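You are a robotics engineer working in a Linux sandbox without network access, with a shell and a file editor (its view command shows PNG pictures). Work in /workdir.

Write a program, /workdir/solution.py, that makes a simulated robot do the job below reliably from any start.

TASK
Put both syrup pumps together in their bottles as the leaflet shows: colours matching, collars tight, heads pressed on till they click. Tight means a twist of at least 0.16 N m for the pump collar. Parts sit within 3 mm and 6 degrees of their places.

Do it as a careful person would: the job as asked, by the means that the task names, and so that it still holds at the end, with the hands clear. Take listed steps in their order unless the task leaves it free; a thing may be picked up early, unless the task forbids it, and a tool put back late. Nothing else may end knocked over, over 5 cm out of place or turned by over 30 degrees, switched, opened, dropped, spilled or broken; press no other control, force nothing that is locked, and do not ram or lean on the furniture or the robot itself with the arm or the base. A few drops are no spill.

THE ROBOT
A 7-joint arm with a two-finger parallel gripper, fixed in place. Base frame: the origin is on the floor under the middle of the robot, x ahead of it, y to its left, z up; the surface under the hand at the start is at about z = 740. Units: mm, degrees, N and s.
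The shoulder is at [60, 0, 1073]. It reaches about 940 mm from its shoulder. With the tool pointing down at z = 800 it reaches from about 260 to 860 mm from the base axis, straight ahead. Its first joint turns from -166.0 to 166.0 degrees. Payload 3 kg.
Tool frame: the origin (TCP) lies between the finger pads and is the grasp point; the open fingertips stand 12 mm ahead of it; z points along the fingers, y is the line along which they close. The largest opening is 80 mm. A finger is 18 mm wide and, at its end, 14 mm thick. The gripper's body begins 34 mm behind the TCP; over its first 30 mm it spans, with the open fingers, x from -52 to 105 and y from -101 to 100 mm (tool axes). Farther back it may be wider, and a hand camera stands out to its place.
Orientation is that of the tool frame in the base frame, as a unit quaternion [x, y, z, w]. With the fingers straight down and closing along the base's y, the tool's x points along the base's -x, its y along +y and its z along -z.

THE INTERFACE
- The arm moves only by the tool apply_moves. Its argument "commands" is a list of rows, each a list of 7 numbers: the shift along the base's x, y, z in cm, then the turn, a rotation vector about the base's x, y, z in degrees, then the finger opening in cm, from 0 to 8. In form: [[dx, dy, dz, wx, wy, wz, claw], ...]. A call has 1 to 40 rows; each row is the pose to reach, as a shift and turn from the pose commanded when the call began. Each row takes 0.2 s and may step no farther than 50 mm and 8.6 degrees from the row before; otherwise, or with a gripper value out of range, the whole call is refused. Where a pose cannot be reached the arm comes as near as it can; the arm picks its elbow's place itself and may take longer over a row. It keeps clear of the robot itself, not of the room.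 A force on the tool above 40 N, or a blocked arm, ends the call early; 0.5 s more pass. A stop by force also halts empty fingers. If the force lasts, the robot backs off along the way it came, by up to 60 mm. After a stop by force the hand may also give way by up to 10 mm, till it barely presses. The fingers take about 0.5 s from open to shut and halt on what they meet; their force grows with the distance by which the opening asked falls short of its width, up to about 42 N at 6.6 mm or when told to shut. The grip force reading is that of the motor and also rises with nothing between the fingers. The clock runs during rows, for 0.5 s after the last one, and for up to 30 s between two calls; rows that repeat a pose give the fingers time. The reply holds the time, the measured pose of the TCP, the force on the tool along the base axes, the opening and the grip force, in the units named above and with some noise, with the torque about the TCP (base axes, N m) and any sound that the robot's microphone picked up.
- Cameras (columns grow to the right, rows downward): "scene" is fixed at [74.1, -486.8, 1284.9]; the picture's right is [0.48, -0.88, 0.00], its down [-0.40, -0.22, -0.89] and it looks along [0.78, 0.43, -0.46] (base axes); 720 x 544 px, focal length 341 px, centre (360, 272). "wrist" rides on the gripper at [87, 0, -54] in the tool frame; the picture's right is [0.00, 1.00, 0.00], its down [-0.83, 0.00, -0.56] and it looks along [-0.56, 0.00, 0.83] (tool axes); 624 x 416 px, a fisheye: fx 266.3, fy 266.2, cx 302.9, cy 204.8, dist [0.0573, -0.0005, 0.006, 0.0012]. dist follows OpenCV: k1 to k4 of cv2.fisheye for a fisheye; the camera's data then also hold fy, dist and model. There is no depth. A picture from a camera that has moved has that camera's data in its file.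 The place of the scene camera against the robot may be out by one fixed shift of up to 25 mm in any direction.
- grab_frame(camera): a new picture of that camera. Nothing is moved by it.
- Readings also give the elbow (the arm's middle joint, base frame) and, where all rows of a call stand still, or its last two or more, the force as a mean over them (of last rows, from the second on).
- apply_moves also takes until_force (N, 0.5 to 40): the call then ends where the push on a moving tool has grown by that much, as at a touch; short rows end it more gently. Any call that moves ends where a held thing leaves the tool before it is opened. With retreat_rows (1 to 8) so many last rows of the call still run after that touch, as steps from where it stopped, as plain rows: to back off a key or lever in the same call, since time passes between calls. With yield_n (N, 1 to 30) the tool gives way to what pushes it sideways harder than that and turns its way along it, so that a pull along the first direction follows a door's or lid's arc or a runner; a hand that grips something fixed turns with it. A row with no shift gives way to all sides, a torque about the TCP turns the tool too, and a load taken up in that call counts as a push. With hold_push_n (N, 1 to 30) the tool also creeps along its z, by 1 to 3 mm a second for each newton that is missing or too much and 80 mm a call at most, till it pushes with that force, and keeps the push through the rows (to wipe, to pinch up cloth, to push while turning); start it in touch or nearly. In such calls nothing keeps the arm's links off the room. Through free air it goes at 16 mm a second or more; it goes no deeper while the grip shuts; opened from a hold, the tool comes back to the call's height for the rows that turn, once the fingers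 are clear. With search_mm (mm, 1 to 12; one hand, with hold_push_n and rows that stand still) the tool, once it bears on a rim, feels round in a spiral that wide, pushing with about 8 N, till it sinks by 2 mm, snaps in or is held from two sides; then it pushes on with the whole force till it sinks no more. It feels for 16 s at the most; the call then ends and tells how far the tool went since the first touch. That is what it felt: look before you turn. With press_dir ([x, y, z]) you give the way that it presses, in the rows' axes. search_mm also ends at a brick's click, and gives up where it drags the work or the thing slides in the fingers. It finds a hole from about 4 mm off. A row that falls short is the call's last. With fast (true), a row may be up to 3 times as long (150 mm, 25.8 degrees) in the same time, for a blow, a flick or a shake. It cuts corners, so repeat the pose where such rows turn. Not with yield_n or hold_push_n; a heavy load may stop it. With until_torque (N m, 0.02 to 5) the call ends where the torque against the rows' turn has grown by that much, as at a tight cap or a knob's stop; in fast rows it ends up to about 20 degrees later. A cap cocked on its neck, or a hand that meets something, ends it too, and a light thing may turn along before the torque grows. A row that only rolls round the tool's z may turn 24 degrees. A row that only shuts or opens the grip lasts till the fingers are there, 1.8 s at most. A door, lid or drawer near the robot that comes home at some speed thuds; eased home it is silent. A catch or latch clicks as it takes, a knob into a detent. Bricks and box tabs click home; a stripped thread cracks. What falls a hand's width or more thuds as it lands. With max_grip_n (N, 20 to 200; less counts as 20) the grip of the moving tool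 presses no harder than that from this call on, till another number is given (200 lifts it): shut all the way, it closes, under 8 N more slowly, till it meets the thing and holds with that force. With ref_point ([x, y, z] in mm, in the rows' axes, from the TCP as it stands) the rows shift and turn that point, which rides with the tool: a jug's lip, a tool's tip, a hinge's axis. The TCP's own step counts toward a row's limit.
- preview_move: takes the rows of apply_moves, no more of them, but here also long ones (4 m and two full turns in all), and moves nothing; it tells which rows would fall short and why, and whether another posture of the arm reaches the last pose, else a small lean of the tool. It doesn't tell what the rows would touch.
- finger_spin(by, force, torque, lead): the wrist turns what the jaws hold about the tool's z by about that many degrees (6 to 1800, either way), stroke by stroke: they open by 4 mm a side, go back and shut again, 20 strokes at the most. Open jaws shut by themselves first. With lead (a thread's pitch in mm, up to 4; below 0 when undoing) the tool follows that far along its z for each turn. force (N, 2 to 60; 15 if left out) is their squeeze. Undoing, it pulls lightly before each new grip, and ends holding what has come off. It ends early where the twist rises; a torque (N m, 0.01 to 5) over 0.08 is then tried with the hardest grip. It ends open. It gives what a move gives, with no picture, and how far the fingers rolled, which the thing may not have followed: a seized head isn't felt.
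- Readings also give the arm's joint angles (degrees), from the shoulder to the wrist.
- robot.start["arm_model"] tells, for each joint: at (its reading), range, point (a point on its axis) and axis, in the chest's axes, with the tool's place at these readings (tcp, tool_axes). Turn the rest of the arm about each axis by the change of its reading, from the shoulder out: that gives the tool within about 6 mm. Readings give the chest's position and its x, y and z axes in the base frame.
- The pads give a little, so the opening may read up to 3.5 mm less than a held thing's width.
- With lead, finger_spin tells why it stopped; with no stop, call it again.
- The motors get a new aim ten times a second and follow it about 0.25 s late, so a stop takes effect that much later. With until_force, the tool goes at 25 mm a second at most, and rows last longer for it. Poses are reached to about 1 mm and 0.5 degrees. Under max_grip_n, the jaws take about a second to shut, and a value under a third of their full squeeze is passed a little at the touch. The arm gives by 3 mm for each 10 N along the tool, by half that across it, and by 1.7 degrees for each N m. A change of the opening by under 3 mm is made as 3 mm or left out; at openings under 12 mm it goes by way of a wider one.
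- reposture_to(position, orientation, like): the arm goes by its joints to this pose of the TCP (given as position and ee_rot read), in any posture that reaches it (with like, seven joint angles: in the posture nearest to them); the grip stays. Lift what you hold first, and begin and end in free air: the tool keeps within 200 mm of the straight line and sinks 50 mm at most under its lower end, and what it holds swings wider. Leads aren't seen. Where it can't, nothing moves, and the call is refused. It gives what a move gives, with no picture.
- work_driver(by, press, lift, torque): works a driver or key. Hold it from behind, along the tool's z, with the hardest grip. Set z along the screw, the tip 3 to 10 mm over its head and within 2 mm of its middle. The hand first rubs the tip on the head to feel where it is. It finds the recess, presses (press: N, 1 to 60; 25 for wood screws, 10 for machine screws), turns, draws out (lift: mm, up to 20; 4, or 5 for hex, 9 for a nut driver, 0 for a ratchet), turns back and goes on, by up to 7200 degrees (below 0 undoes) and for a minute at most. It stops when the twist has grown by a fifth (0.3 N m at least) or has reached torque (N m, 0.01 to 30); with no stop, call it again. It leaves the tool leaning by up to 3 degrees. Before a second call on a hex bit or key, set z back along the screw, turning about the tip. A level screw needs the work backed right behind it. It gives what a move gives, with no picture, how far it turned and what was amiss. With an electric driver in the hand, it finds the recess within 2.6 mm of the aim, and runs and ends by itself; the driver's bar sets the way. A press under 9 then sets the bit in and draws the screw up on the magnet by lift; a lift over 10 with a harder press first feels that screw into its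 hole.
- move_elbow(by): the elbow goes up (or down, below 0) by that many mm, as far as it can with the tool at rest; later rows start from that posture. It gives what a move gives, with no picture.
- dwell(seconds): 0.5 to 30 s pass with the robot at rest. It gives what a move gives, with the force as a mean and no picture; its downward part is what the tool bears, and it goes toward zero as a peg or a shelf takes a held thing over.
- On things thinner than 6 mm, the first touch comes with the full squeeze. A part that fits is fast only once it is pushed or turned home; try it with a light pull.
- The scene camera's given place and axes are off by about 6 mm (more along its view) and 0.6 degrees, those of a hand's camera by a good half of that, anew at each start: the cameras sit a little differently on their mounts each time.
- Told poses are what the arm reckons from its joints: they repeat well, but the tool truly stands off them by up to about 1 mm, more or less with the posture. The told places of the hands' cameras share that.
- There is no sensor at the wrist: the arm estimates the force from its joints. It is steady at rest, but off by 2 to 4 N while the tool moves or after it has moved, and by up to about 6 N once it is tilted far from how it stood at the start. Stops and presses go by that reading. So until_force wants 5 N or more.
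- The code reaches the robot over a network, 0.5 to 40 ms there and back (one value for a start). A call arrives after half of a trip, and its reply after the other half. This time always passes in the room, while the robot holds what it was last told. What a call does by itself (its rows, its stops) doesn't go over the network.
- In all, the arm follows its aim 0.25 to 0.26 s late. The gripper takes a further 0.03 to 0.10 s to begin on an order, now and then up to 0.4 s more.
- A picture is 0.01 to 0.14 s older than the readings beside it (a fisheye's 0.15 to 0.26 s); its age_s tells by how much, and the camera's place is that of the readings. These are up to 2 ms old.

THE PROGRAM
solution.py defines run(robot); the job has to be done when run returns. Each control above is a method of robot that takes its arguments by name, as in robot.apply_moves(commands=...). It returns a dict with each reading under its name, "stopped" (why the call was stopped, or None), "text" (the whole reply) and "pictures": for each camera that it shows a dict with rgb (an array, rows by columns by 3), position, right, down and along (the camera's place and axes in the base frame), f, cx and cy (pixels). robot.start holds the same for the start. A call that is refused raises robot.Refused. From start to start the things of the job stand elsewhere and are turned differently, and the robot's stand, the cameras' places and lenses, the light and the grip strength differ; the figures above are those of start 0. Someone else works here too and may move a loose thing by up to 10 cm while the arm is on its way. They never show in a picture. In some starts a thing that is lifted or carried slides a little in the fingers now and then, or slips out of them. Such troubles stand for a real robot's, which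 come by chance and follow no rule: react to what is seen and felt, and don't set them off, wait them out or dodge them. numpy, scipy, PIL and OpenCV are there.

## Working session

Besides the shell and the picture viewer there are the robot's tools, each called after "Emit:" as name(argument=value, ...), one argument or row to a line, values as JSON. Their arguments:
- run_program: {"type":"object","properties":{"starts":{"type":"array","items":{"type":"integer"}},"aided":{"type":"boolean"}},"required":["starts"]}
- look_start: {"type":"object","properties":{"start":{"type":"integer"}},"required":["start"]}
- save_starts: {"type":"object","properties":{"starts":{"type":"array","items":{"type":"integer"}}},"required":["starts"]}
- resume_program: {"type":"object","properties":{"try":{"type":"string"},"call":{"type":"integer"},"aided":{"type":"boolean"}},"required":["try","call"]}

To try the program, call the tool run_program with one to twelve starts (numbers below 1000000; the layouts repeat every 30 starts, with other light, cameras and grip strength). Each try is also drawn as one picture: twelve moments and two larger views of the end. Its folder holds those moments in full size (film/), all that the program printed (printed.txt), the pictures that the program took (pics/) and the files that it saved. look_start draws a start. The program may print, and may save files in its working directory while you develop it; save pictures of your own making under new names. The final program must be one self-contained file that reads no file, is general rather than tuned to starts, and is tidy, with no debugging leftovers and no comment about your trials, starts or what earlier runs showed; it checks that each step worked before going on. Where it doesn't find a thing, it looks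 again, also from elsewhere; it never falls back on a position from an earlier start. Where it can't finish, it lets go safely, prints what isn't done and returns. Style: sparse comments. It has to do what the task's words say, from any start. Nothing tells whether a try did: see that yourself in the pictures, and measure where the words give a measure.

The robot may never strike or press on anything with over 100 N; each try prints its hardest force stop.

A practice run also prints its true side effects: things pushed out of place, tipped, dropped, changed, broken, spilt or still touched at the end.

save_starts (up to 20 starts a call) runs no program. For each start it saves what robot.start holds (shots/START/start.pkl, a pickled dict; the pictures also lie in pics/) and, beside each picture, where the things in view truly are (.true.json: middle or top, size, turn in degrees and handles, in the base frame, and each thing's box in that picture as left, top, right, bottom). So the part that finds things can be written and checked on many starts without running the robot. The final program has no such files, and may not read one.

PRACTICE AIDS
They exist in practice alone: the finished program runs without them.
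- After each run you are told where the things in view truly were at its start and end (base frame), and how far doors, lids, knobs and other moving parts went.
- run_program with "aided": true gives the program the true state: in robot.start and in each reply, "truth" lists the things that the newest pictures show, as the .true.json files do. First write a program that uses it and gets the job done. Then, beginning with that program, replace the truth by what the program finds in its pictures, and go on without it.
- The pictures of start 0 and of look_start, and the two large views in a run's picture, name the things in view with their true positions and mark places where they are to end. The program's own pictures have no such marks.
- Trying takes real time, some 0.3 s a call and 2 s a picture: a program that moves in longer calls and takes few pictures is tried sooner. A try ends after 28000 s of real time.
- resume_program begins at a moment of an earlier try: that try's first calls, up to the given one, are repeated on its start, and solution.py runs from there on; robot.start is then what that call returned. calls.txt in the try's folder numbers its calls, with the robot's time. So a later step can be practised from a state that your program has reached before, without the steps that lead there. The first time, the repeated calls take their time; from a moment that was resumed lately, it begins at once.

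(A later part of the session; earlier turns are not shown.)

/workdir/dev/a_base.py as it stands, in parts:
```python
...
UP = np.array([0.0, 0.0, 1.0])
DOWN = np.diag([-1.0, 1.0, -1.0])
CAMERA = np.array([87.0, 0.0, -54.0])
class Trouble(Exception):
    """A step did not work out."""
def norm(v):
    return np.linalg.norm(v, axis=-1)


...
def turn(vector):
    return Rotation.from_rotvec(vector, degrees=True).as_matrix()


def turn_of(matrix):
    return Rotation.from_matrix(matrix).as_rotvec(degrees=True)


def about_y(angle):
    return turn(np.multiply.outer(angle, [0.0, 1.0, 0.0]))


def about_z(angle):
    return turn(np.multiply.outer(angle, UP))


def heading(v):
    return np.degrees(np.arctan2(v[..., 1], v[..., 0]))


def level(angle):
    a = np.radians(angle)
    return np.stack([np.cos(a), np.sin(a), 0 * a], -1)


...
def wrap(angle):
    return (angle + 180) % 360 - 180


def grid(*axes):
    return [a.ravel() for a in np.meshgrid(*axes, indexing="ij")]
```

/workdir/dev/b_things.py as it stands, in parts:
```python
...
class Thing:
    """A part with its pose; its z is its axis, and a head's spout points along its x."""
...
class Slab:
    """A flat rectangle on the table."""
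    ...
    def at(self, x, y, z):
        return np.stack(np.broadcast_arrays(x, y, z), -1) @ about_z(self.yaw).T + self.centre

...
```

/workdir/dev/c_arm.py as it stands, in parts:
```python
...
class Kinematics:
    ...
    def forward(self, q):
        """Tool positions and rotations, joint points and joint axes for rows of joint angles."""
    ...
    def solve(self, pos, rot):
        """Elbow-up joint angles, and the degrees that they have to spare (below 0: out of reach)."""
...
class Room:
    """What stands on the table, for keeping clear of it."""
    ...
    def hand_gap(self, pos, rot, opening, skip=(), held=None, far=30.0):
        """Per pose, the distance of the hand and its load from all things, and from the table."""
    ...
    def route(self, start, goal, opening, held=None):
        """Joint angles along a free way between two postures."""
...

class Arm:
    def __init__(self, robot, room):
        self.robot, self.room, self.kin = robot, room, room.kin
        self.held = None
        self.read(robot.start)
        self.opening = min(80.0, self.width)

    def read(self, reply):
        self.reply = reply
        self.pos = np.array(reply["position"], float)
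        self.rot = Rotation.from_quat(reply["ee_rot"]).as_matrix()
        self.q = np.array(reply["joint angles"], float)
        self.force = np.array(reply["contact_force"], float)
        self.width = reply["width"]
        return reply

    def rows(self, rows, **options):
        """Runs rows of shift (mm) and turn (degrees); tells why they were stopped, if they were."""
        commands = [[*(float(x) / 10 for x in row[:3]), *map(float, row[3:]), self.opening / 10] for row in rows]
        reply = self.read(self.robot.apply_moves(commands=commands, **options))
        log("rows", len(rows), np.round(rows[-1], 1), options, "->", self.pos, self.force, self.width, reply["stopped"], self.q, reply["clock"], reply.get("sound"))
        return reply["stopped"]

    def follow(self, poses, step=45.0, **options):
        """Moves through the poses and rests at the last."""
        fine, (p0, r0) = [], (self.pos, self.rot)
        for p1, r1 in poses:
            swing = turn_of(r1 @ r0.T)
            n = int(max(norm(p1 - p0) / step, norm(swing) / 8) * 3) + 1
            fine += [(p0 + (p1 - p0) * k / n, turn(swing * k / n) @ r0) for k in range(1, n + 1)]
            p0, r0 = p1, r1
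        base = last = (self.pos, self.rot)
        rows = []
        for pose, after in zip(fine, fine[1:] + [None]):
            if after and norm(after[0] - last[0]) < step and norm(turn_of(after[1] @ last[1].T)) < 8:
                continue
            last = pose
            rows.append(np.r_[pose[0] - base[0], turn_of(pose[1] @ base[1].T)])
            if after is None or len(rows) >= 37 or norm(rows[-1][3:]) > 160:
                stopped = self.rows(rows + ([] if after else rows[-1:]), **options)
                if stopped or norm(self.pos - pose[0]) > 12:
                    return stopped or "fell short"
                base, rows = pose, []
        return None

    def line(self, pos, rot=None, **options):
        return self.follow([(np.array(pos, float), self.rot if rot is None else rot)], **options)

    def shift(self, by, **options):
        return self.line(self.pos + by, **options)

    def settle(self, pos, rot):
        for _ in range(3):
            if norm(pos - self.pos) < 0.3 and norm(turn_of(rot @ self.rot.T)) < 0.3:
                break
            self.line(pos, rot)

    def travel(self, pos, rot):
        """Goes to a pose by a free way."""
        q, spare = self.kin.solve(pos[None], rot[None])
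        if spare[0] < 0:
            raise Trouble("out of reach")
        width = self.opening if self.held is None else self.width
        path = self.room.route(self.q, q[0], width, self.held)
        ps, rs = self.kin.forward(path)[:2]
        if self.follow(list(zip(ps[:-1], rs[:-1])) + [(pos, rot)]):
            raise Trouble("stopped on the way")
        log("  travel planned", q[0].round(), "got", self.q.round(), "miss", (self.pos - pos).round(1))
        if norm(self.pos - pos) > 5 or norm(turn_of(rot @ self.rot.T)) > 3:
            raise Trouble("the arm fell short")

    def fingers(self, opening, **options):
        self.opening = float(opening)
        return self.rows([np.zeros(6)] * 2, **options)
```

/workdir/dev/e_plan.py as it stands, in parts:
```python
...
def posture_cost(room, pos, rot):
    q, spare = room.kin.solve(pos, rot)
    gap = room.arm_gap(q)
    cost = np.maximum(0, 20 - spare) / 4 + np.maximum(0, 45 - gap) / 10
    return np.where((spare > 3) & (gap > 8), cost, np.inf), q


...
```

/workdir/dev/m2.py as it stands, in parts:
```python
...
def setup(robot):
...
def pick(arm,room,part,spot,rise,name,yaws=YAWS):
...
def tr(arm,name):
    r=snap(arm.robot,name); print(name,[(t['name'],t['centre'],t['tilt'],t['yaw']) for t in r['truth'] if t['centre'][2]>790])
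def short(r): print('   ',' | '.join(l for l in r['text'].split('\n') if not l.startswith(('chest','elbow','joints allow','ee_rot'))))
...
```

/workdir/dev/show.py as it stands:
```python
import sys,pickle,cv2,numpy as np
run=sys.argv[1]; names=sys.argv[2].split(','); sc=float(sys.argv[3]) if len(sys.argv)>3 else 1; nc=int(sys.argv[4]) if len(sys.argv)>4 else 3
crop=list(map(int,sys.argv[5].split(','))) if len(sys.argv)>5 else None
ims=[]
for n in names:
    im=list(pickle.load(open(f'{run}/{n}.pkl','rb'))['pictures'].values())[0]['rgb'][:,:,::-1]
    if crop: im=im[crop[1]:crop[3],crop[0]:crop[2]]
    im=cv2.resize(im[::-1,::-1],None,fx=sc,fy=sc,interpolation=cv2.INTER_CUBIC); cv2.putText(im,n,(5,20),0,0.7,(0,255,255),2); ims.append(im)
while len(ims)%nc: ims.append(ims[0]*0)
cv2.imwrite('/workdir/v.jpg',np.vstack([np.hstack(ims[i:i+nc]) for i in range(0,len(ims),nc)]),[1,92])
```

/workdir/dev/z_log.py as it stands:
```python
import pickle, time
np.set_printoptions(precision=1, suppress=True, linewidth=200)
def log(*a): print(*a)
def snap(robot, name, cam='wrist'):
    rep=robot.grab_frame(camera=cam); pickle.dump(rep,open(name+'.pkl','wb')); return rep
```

Emit:
resume_program(
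  try="006_start8",
  call=73,
  aided=true,
)

```text
start 8: the program ran to its end; ended at 168 s after 21 calls; force stops 0; side effects: none; picture: runs/008_start8/film.png
truly, at the start (base frame, mm): syrup stand middle [693.0, -38.0, 803.0], turned -175.0 degrees; pump barrel middle [660.0, 378.0, 761.0], turned -10.0 degrees; pump spring middle [715.0, 319.0, 764.0], turned -55.0 degrees; red plunger middle [556.0, 75.0, 747.0], turned -177.0 degrees; pump barrel middle [833.0, 268.0, 762.0], turned 78.0 degrees; green plunger middle [456.0, 302.0, 765.0], turned 166.0 degrees; pump collar middle [630.0, -280.0, 760.0], turned -90.0 degrees; red pump head middle [745.0, -380.0, 756.0], turned -90.0 degrees; pump collar middle [630.0, -380.0, 760.0], turned -90.0 degrees; green pump head middle [745.0, -280.0, 756.0], turned -90.0 degrees; drying board middle [690.0, 250.0, 782.0], turned -90.0 degrees
truly, at the end (base frame, mm): syrup stand middle [693.0, -37.0, 803.0], turned -175.0 degrees; red plunger middle [556.0, 75.0, 747.0], turned -177.0 degrees; pump barrel middle [833.0, 268.0, 762.0], turned 78.0 degrees; pump spring middle [835.0, 317.0, 764.0], turned -162.0 degrees; green plunger middle [631.0, -42.0, 893.0], turned -155.0 degrees; pump collar middle [631.0, -42.0, 871.0], turned 32.0 degrees; red pump head middle [745.0, -380.0, 756.0], turned -90.0 degrees; pump collar middle [630.0, -380.0, 760.0], turned -90.0 degrees; green pump head middle [745.0, -280.0, 756.0], turned -90.0 degrees; syrup pump leaflet middle [950.0, -40.0, 873.0], turned -90.0 degrees; pump tray middle [690.0, -330.0, 746.0], turned -90.0 degrees; drying board middle [690.0, 250.0, 782.0], turned -90.0 degrees
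 {} -> [631.4 -42.6 929.4] [0.3 1.  1.1] 41.6 None [ -30.2   16.3   26.4  121.7  -10.    43.7 -137.4] 109.5 None
c_low [('syrup stand', [693.0, -38.0, 803.0], 0, -175.0), ('pump barrel', [631.0, -42.0, 819.0], 0, -158.0), ('green plunger', [631.0, -42.0, 893.0], 0, -139.0), ('pump collar', [632.0, -43.0, 911.0], 0, 30.0), ('syrup pump leaflet', [950.0, -40.0, 873.0], 0, -90.0)]
rows 11 [  0.3   0.3 -45.3  -0.1   0.   -0.3] {'until_force': 7} -> [631.6 -42.5 895. ] [ 0.3 -1.   1.6] 41.2 stopped in row 9: the force on the tool changed by as much as was asked; the commanded pose now lies on the row's line, as far along as the tool got [ -28.8   20.    24.8  122.6  -13.2   39.2 -134.6] 111.8 None
    clock: 111.8 | position: [631.6, -42.5, 895.0] | contact_force: [0.3, -1.0, 1.6] | torque: [0.06, 0.03, 0.09] | width: 41.2 | finger_force: 26.7 | joint angles: [-28.8, 20.0, 24.8, 122.6, -13.2, 39.2, -134.6] | stopped in row 9: the force on the tool changed by as much as was asked; the commanded pose now lies on the row's line, as far along as the tool got
c_touch [('syrup stand', [693.0, -37.0, 803.0], 0, -175.0), ('pump barrel', [631.0, -42.0, 819.0], 0, -158.0), ('green plunger', [631.0, -42.0, 893.0], 0, -139.0), ('pump collar', [632.0, -43.0, 877.0], 0, 33.0), ('syrup pump leaflet', [950.0, -40.0, 873.0], 0, -90.0)]
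    clock: 130.9 | position: [630.4, -42.1, 891.8] | contact_force: [0.5, -1.1, -0.5] | mean force: [0.36, -0.75, -0.51] | torque: [0.14, -0.15, -0.1] | width: 62.4 | finger_force: 0.0 | joint angles: [-0.3, 18.4, -3.9, 123.0, 1.5, 38.1, 35.2] | fingers rolled: 360.0 | strokes: 3
c_spin0 [('syrup stand', [693.0, -37.0, 803.0], 0, -175.0), ('pump barrel', [631.0, -42.0, 819.0], 0, -158.0), ('green plunger', [631.0, -42.0, 893.0], 0, -139.0), ('pump collar', [632.0, -43.0, 874.0], 0, 34.0), ('syrup pump leaflet', [950.0, -40.0, 873.0], 0, -90.0)]
    clock: 167.6 | position: [631.0, -42.2, 889.1] | contact_force: [0.1, -1.3, 0.6] | mean force: [0.43, -1.07, 0.56] | torque: [0.25, -0.2, -0.07] | width: 63.2 | finger_force: 0.0 | joint angles: [-7.1, 18.8, 3.0, 123.0, -2.8, 37.6, -19.7] | fingers rolled: 319.0 | strokes: 4 | stopped: the twist at the wrist rose to the torque asked for
c_spin1 [('syrup stand', [693.0, -37.0, 803.0], 0, -175.0), ('pump barrel', [631.0, -43.0, 819.0], 0, -169.0), ('green plunger', [631.0, -42.0, 893.0], 0, -155.0), ('pump collar', [631.0, -42.0, 871.0], 0, 32.0), ('syrup pump leaflet', [950.0, -40.0, 873.0], 0, -90.0)]
```

```bash
cd /workdir; head -2 runs/008_start8/printed.txt | cut -c1-300; tail -1 runs/008_start8/calls.txt; python3 - <<'EOF'
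s=open('dev/m2.py').read().split('def run(robot)')[0]
s+='''
def run(robot):
    room,T=setup(robot); arm=Arm(robot,room); N=T['G'].pos
    for k in 'bspc': room.things.remove(T[k])
    room.things+= [Thing('barrel',N),Thing('plunger',N+2*UP),Thing('collar',N-11.5*UP)]
    arm.fingers(0); short(arm.reply)
    for k in range(2):
        arm.rows([[0,0,0,0,0,-1.5*i] for i in range(1,9)],until_torque=0.25+0.05*k); short(arm.reply); tr(arm,'c_t')
    arm.fingers(62); short(arm.reply)
    arm.shift(70*UP); tr(arm,'c_out')
    p,r=pick(arm,room,T['h'],N+34*UP,35,'h',yaws=np.array([95.]))
    arm.line(p+22*UP,r); tr(arm,'h_low')
    arm.line(p,r,until_force=7,step=3); short(arm.reply); tr(arm,'h_touch')
    for k in range(12):
        arm.rows([[0,0,-1.5,0,0,0]]*3); short(arm.reply)
        if arm.force[2]>30: break
    tr(arm,'h_in')
    arm.fingers(50); arm.shift(40*UP); tr(arm,'h_out')
'''
open('dev/m3.py','w').write(s)
EOF
cat dev/a_base.py dev/b_things.py dev/c_arm.py dev/e_plan.py dev/z_log.py dev/m3.py > solution.py
```

```text
[-19.3  13.7   0.  111.5  -0.   54.8 -19.3] 1.8326408863067627
    clock: 92.7 | position: [630.2, -199.9, 999.6] | contact_force: [0.2, 2.0, 1.0] | torque: [-0.13, 0.07, -0.1] | width: 24.4 | finger_force: 0.0 | joint angles: [-19.4, 13.7, 0.0, 111.5, 0.3, 54.9, -19.3]
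94 167.7 s grab_frame
```

Emit:
resume_program(
  try="008_start8",
  call=94,
  aided=true,
)

```text
start 8: the program ran to its end; ended at 207 s after 40 calls; force stops 0; side effects: none; picture: runs/009_start8/film.png
truly, at the start (base frame, mm): syrup stand middle [693.0, -38.0, 803.0], turned -175.0 degrees; pump barrel middle [660.0, 378.0, 761.0], turned -10.0 degrees; pump spring middle [715.0, 319.0, 764.0], turned -55.0 degrees; red plunger middle [556.0, 75.0, 747.0], turned -177.0 degrees; pump barrel middle [833.0, 268.0, 762.0], turned 78.0 degrees; green plunger middle [456.0, 302.0, 765.0], turned 166.0 degrees; pump collar middle [630.0, -280.0, 760.0], turned -90.0 degrees; red pump head middle [745.0, -380.0, 756.0], turned -90.0 degrees; pump collar middle [630.0, -380.0, 760.0], turned -90.0 degrees; green pump head middle [745.0, -280.0, 756.0], turned -90.0 degrees; drying board middle [690.0, 250.0, 782.0], turned -90.0 degrees
truly, at the end (base frame, mm): syrup stand middle [693.0, -37.0, 803.0], turned -175.0 degrees; red plunger middle [556.0, 75.0, 747.0], turned -177.0 degrees; green plunger middle [632.0, -42.0, 893.0], turned -154.0 degrees; pump collar middle [631.0, -42.0, 870.0], turned 32.0 degrees; red pump head middle [745.0, -380.0, 756.0], turned -90.0 degrees; pump collar middle [630.0, -380.0, 760.0], turned -90.0 degrees; green pump head middle [630.0, -27.0, 918.0], turned -175.0 degrees; syrup pump leaflet middle [950.0, -40.0, 873.0], turned -90.0 degrees; pump tray middle [690.0, -330.0, 746.0], turned -90.0 degrees; drying board middle [690.0, 250.0, 782.0], turned -90.0 degrees
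ws 3 [ 0.   0.  -1.5  0.   0.   0. ] {} -> [633.4 -42.1 923.1] [-1.   0.1 10.8] 32.4 None [  9.6  16.1 -14.  121.5   5.   42.7  77.3] 200.9 None
    clock: 200.9 | position: [633.4, -42.1, 923.1] | contact_force: [-1.0, 0.1, 10.8] | mean force: [-1.25, -0.12, 11.19] | torque: [0.07, 0.09, 0.14] | width: 32.4 | finger_force: 27.5 | joint angles: [9.6, 16.1, -14.0, 121.5, 5.0, 42.7, 77.3] | heard: snap
rows 3 [ 0.   0.  -1.5  0.   0.   0. ] {} -> [633.5 -42.2 923. ] [-2.4 -0.4 15.4] 32.4 None [  9.6  16.1 -14.  121.5   5.   42.6  77.3] 202.0 None
    clock: 202.0 | position: [633.5, -42.2, 923.0] | contact_force: [-2.4, -0.4, 15.4] | mean force: [-2.46, -0.26, 15.12] | torque: [0.1, 0.05, 0.12] | width: 32.4 | finger_force: 28.0 | joint angles: [9.6, 16.1, -14.0, 121.5, 5.0, 42.6, 77.3]
rows 3 [ 0.   0.  -1.5  0.   0.   0. ] {} -> [633.9 -42.3 922.9] [-4.7  0.1 17.7] 32.4 None [  9.6  16.3 -14.  121.3   5.1  42.7  77.2] 203.2 None
    clock: 203.2 | position: [633.9, -42.3, 922.9] | contact_force: [-4.7, 0.1, 17.7] | mean force: [-4.78, 0.15, 17.74] | torque: [0.13, 0.03, 0.1] | width: 32.4 | finger_force: 27.9 | joint angles: [9.6, 16.3, -14.0, 121.3, 5.1, 42.7, 77.2]
rows 3 [ 0.   0.  -1.5  0.   0.   0. ] {} -> [633.8 -42.2 922.8] [-4.  -0.3 19.6] 32.4 None [  9.6  16.2 -14.  121.4   5.1  42.5  77.3] 204.3 None
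    clock: 204.3 | position: [633.8, -42.2, 922.8] | contact_force: [-4.0, -0.3, 19.6] | mean force: [-4.03, -0.37, 19.53] | torque: [0.11, 0.01, 0.09] | width: 32.4 | finger_force: 28.0 | joint angles: [9.6, 16.2, -14.0, 121.4, 5.1, 42.5, 77.3]
h_in [('syrup stand', [693.0, -37.0, 803.0], 0, -175.0), ('pump barrel', [632.0, -42.0, 819.0], 0, -170.0), ('green plunger', [633.0, -42.0, 893.0], 3, -154.0), ('pump collar', [631.0, -42.0, 870.0], 0, 32.0), ('green pump head', [633.0, -27.0, 917.0], 0, -175.0), ('syrup pump leaflet', [950.0, -40.0, 873.0], 0, -90.0)]
rows 2 [0. 0. 0. 0. 0. 0.] {} -> [633.1 -42.3 923.3] [ 0.6 -0.1  0.3] 50.4 None [  9.6  16.  -14.  121.6   5.   42.6  77.3] 206.3 None
rows 2 [ 0.  0. 40.  0.  0.  0.] {} -> [633.4 -42.3 953.7] [-0.7 -0.1  0.5] 50.4 None [ 10.   13.  -14.4 120.6   3.8  46.4  78.1] 207.2 None
h_out [('syrup stand', [693.0, -37.0, 803.0], 0, -175.0), ('pump barrel', [632.0, -42.0, 819.0], 0, -170.0), ('green plunger', [632.0, -42.0, 893.0], 0, -154.0), ('pump collar', [631.0, -42.0, 870.0], 0, 32.0), ('green pump head', [630.0, -27.0, 918.0], 2, -175.0), ('syrup pump leaflet', [950.0, -40.0, 873.0], 0, -90.0)]
```

```bash
cd /workdir; grep -E "^(    clock|c_|h_)" runs/009_start8/printed.txt | sed -e 's/joint angles: [^|]*//; s/contact_force: [^|]*| mean/mean/' | cut -c1-260 | head -24; python3 - <<'EOF'
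import shutil
for n in ('c_pre','c_held','c_hover','c_low','c_touch'): shutil.copy(f'runs/008_start8/{n}.pkl',f'runs/009_start8/{n}.pkl')
EOF
python3 dev/show.py runs/009_start8 c_pre,c_hover,c_low,c_touch,c_out,h_pre,h_hover,h_touch,h_out 1.6 3 150,130,470,416
```

```text
    clock: 169.3 | position: [631.0, -41.4, 889.0] | mean force: [0.2, -1.24, 0.44] | torque: [0.22, -0.18, -0.04] | width: 41.2 | finger_force: 28.3 | 
    clock: 170.2 | position: [631.0, -41.5, 889.0] | contact_force: [-0.4, -1.7, 0.3] | torque: [0.24, -0.24, -0.09] | width: 41.2 | finger_force: 27.5 | | stopped in row 2: the torque grew by the amount asked; the commanded pose is now the measured one
c_t [('syrup stand', [693.0, -37.0, 803.0], 0, -175.0), ('pump barrel', [631.0, -43.0, 819.0], 0, -169.0), ('green plunger', [631.0, -42.0, 893.0], 0, -156.0), ('pump collar', [631.0, -42.0, 870.0], 0, 31.0), ('syrup pump leaflet', [950.0, -40.0, 873.0], 0, -9
    clock: 171.2 | position: [630.8, -41.5, 889.0] | contact_force: [0.2, -0.8, 0.7] | torque: [0.21, -0.05, -0.1] | width: 41.2 | finger_force: 27.9 | | stopped in row 3: the torque grew by the amount asked; the commanded pose is now the measured one
c_t [('syrup stand', [693.0, -37.0, 803.0], 0, -175.0), ('pump barrel', [631.0, -43.0, 819.0], 0, -169.0), ('green plunger', [631.0, -42.0, 893.0], 0, -156.0), ('pump collar', [631.0, -42.0, 870.0], 0, 32.0), ('syrup pump leaflet', [950.0, -40.0, 873.0], 0, -9
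    clock: 172.3 | position: [630.9, -41.7, 889.1] | mean force: [0.19, -0.84, 1.07] | torque: [0.16, -0.36, -0.12] | width: 62.0 | finger_force: 0.0 | 
c_out [('syrup stand', [693.0, -37.0, 803.0], 0, -175.0), ('pump barrel', [632.0, -42.0, 819.0], 0, -170.0), ('green plunger', [632.0, -41.0, 893.0], 0, -154.0), ('pump collar', [631.0, -42.0, 870.0], 0, 32.0), ('syrup pump leaflet', [950.0, -40.0, 873.0], 0, 
h_low [('syrup stand', [693.0, -37.0, 803.0], 0, -175.0), ('pump barrel', [632.0, -42.0, 819.0], 0, -170.0), ('green plunger', [632.0, -41.0, 893.0], 0, -154.0), ('pump collar', [631.0, -42.0, 870.0], 0, 32.0), ('green pump head', [632.0, -27.0, 934.0], 1, -17
    clock: 190.8 | position: [633.1, -42.4, 930.8] | contact_force: [-0.5, -0.2, -0.1] | torque: [0.18, -0.16, 0.03] | width: 32.4 | finger_force: 27.6 | | stopped in row 6: the force on the tool changed by as much as was asked; the commanded pose now lies on 
h_touch [('syrup stand', [693.0, -37.0, 803.0], 0, -175.0), ('pump barrel', [632.0, -42.0, 819.0], 0, -170.0), ('green plunger', [633.0, -42.0, 894.0], 2, -154.0), ('pump collar', [631.0, -42.0, 870.0], 0, 32.0), ('green pump head', [632.0, -27.0, 925.0], 0, -
    clock: 191.9 | position: [633.1, -42.3, 930.1] | mean force: [-0.26, -0.2, 0.69] | torque: [0.17, -0.18, 0.02] | width: 32.4 | finger_force: 28.2 | 
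    clock: 193.1 | position: [633.3, -42.3, 929.8] | mean force: [-0.95, -0.15, 4.27] | torque: [0.15, -0.17, 0.03] | width: 32.4 | finger_force: 27.9 | 
    clock: 194.2 | position: [633.4, -42.3, 929.6] | mean force: [-1.56, -0.14, 6.53] | torque: [0.17, -0.16, 0.02] | width: 32.4 | finger_force: 27.8 | 
    clock: 195.3 | position: [633.4, -42.5, 928.9] | mean force: [-2.42, 0.35, 8.36] | torque: [0.12, -0.16, -0.04] | width: 32.4 | finger_force: 27.8 | 
    clock: 196.4 | position: [633.3, -42.1, 928.4] | mean force: [-2.4, 0.89, 11.15] | torque: [0.04, -0.12, -0.03] | width: 32.4 | finger_force: 27.3 | 
    clock: 197.5 | position: [633.6, -42.2, 928.1] | mean force: [-3.37, 1.31, 13.42] | torque: [0.05, -0.08, -0.05] | width: 32.4 | finger_force: 27.8 | 
    clock: 198.7 | position: [633.3, -41.9, 927.5] | mean force: [-2.13, -0.69, 15.31] | torque: [0.2, 0.04, 0.02] | width: 32.4 | finger_force: 28.0 | 
    clock: 199.8 | position: [633.8, -42.0, 927.2] | mean force: [-4.61, -1.23, 17.68] | torque: [0.32, -0.01, 0.05] | width: 32.4 | finger_force: 27.9 | 
    clock: 200.9 | position: [633.4, -42.1, 923.1] | mean force: [-1.25, -0.12, 11.19] | torque: [0.07, 0.09, 0.14] | width: 32.4 | finger_force: 27.5 | | heard: snap
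    clock: 202.0 | position: [633.5, -42.2, 923.0] | mean force: [-2.46, -0.26, 15.12] | torque: [0.1, 0.05, 0.12] | width: 32.4 | finger_force: 28.0 | 
    clock: 203.2 | position: [633.9, -42.3, 922.9] | mean force: [-4.78, 0.15, 17.74] | torque: [0.13, 0.03, 0.1] | width: 32.4 | finger_force: 27.9 | 
    clock: 204.3 | position: [633.8, -42.2, 922.8] | mean force: [-4.03, -0.37, 19.53] | torque: [0.11, 0.01, 0.09] | width: 32.4 | finger_force: 28.0 | 
h_in [('syrup stand', [693.0, -37.0, 803.0], 0, -175.0), ('pump barrel', [632.0, -42.0, 819.0], 0, -170.0), ('green plunger', [633.0, -42.0, 893.0], 3, -154.0), ('pump collar', [631.0, -42.0, 870.0], 0, 32.0), ('green pump head', [633.0, -27.0, 917.0], 0, -175
h_out [('syrup stand', [693.0, -37.0, 803.0], 0, -175.0), ('pump barrel', [632.0, -42.0, 819.0], 0, -170.0), ('green plunger', [632.0, -42.0, 893.0], 0, -154.0), ('pump collar', [631.0, -42.0, 870.0], 0, 32.0), ('green pump head', [630.0, -27.0, 918.0], 2, -17
```

View /workdir/v.jpg

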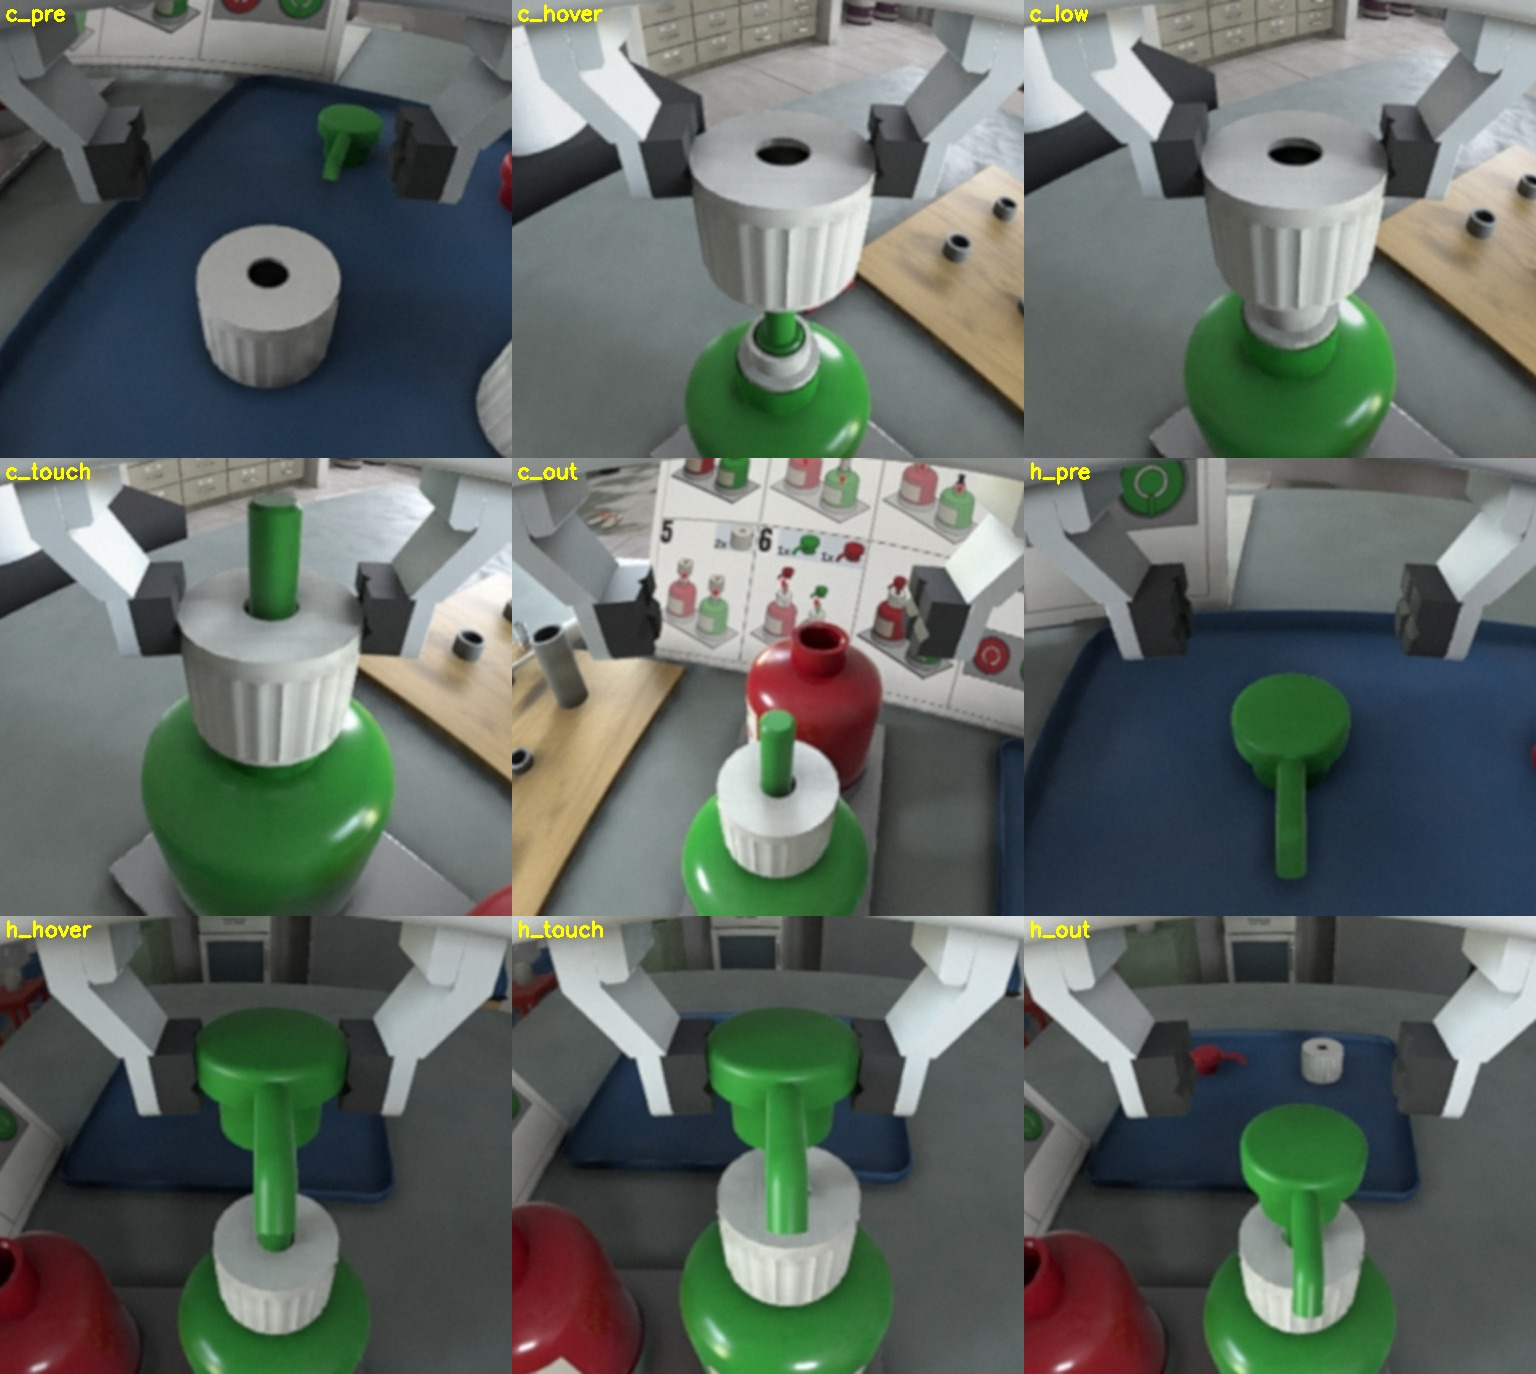

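```bash
cd /workdir
python3 - <<'EOF'
s=open('dev/c_arm.py').read()
i=s.index('class Arm:')
s=s[:i]+'''class Arm:
    def __init__(self, robot, room):
        self.robot, self.room, self.kin = robot, room, room.kin
        self.held = None
        self.read(robot.start)
        self.opening = min(80.0, self.width)

    def read(self, reply):
        self.reply = reply
        self.pos = np.array(reply["position"], float)
        self.rot = Rotation.from_quat(reply["ee_rot"]).as_matrix()
        self.aim = self.pos, self.rot
        self.q = np.array(reply["joint angles"], float)
        self.force = np.array(reply.get("mean force", reply["contact_force"]), float)
        self.width = reply["width"]
        return reply["stopped"]

    def rows(self, poses, pressing=False, **options):
        """Runs one row for each pose; tells why they were stopped, if they were."""
        p0, r0 = self.aim
        commands = [[*map(float, (p - p0) / 10), *map(float, turn_of(r @ r0.T)), self.opening / 10] for p, r in poses]
        stopped = self.read(self.robot.apply_moves(commands=commands, **options))
        p, r = poses[-1]
        if not stopped and (pressing or norm(self.pos - p) < 2):
            # the commanded pose is not told, so its estimate is drawn toward the measured one
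            trust = 0 if pressing else 0.25
            self.aim = p + trust * (self.pos - p), turn(trust * turn_of(self.rot @ r.T)) @ r
        log("  rows", len(poses), options or "", self.pos, "off", self.pos - p, "F", self.force, "w", self.width, "t", self.reply["clock"], (stopped or "")[:60], self.reply.get("heard", ""))
        return stopped

    def follow(self, poses, step=45.0, **options):
        """Moves through the poses and rests at the last."""
        fine, (p0, r0) = [], self.aim
        for p1, r1 in poses:
            swing = turn_of(r1 @ r0.T)
            n = int(max(norm(p1 - p0) / step, norm(swing) / 8) * 4) + 1
            fine += [(p0 + (p1 - p0) * k / n, turn(swing * k / n) @ r0) for k in range(1, n + 1)]
            p0, r0 = p1, r1
        batch = []
        for pose, after in zip(fine, fine[1:] + [None]):
            p0, r0 = batch[-1] if batch else self.aim
            if after and norm(after[0] - p0) < step and norm(turn_of(after[1] @ r0.T)) < 8:
                continue
            batch.append(pose)
            if after is None or len(batch) >= 38 or norm(turn_of(pose[1] @ self.aim[1].T)) > 165:
                stopped = self.rows(batch if after else batch + [pose], **options)
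                if stopped or norm(self.pos - pose[0]) > 12:
                    return stopped or "fell short"
                batch = []
        return None

    def line(self, pos, rot=None, **options):
        return self.follow([(np.array(pos, float), self.aim[1] if rot is None else rot)], **options)

    def shift(self, by, **options):
        return self.line(self.aim[0] + by, **options)

    def travel(self, pos, rot):
        """Goes to a pose by a free way."""
        q, spare = self.kin.solve(pos[None], rot[None])
        if spare[0] < 0:
            raise Trouble("out of reach")
        width = self.opening if self.held is None else self.width
        ps, rs = self.kin.forward(self.room.route(self.q, q[0], width, self.held))[:2]
        stopped = self.follow(list(zip(ps[:-1], rs[:-1])) + [(pos, rot)])
        if stopped:
            raise Trouble(f"the arm was held up ({stopped})")
        log("  travel planned", q[0].round(), "got", self.q.round())
        if abs(self.q[2] - q[0, 2]) > 20 and abs(self.q[2]) > abs(q[0, 2]):
            self.read(self.robot.move_elbow(by=150))
            log("  elbow", self.q.round(), self.pos - pos, self.reply["clock"])
            self.line(pos, rot)
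        if norm(self.pos - pos) > 5 or norm(turn_of(rot @ self.rot.T)) > 3:
            raise Trouble("the arm fell short")

    def fingers(self, opening, **options):
        self.opening = float(opening)
        return self.rows([self.aim] * 2, **options)


'''
open('dev/c_arm.py','w').write(s)
EOF
cat > dev/col1.py <<'EOF'
def cam_pose(eye, az, pitch):
    rot=about_z(az)@about_y(pitch)@DOWN
    return eye-rot@CAMERA, rot
def look_at(arm,target,dist,els,azs,name,avoid=None):
    az,el,off=grid(azs,els,[0.,12.,-12.])
    rot=about_z(az)@about_y(el-56+off)@DOWN
    pos=target-dist*(level(az)*np.cos(np.radians(el))[:,None]-np.sin(np.radians(el))[:,None]*UP)-rot@CAMERA
    cost,q=posture_cost(arm.room,pos,rot)
    cost=cost+np.abs(q-arm.q).max(1)/60+np.abs(el-els[0])/10+np.abs(off)/20
    if avoid is not None: cost+=np.abs(np.cos(np.radians(az-avoid)))*3
    g,h=arm.room.hand_gap(pos,rot,80); cost[(g<15)|(h<45)]=np.inf
    i=np.argmin(cost)
    if not np.isfinite(cost[i]): print('no view',name); return None
    arm.travel(pos[i],rot[i]); shot(arm,name); return az[i]
OUT={}
def shot(arm,name):
    r=arm.robot.grab_frame(camera='wrist'); OUT[name]=dict(pic=r['pictures']['wrist'],pos=arm.pos,rot=arm.rot,width=arm.width,q=arm.q)
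    for t in r['truth']:
        if not any(u['name']==t['name'] and norm(np.array(u['centre'])-t['centre'])<3 for u in TR): TR.append(t)
TR=[]
def run(robot):
    try: go(robot)
    except Trouble as e: print('TROUBLE',e)
    pickle.dump(dict(views=OUT,truth=TR,start=robot.start),open('data.pkl','wb'))
def go(robot):
    room=Room(Kinematics(robot.start)); arm=Arm(robot,room); TR.extend(robot.start['truth'])
    get=lambda n:[t for t in TR if t['name']==n]
    st=get('syrup stand')[0]; S=np.array(st['centre']); a0=heading(S-room.kin.shoulder)
    arm.line([*arm.pos[:2],1150])
    side=1 if wrap(heading(arm.pos-room.kin.shoulder)-a0)>0 else -1
    for i,(r,d) in enumerate([(250,35),(250,0),(250,-35),(540,-30),(540,0),(540,30)]):
        az=a0+side*d
        arm.travel(*cam_pose(room.kin.shoulder*[1,1,0]+r*level(az)+(1200 if r<300 else 1170)*UP,az,15.)); shot(arm,'o%d'%i)
    lf=get('syrup pump leaflet')[0]; room.leaflet=Slab(lf['centre'],lf['yaw']-90,(193,420),1005)
    for k in (-1,1): room.things.append(Thing('bottle',S*[1,1,0]+866*UP+62*k*level(st['yaw'])))
    b=get('drying board')[0]; room.board=Slab(b['centre'],b['yaw']+90,(300,280),749)
    for y in(-50,50): room.things.append(Thing('tube',room.board.at(80,y,749.)))
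    for i,d in enumerate((-105,-30,45,120)):
        arm.travel(S*[1,1,0]+935*UP,about_z(a0+d)@DOWN); shot(arm,'k%d'%i)
    B=np.array(b['centre'])*[1,1,0]+760*UP; ab=heading(B-room.kin.shoulder)
    for i,(u,v) in enumerate([(-90,110),(110,110),(110,-110),(-90,-110)]):
        look_at(arm,B+u*level(ab)+v*level(ab+90),250,[70.,60.,80.,50],ab+np.arange(-30,31,30.),'m%d'%i)
    for j,t in enumerate(get('pump spring')+get('pump barrel')[:1]):
        a=look_at(arm,np.array(t['centre']),150 if j<2 else 170,[55.,45.,65.,75] if j<2 else [70.,60,50],np.arange(0,360,20.),'s%da'%j)
        look_at(arm,np.array(t['centre']),150 if j<2 else 170,[55.,45.,65.,75] if j<2 else [70.,60,50],np.arange(0,360,20.),'s%db'%j,a)
    t=get('pump tray')[0]
    look_at(arm,np.array(t['centre']),250,[65.,55.,45.],heading(np.array(t['centre']))+np.arange(-30,31,30.),'t0')
EOF
cat dev/a_base.py dev/b_things.py dev/c_arm.py dev/e_plan.py dev/z_log.py dev/col1.py > solution.py
```

```text
(no output)
```

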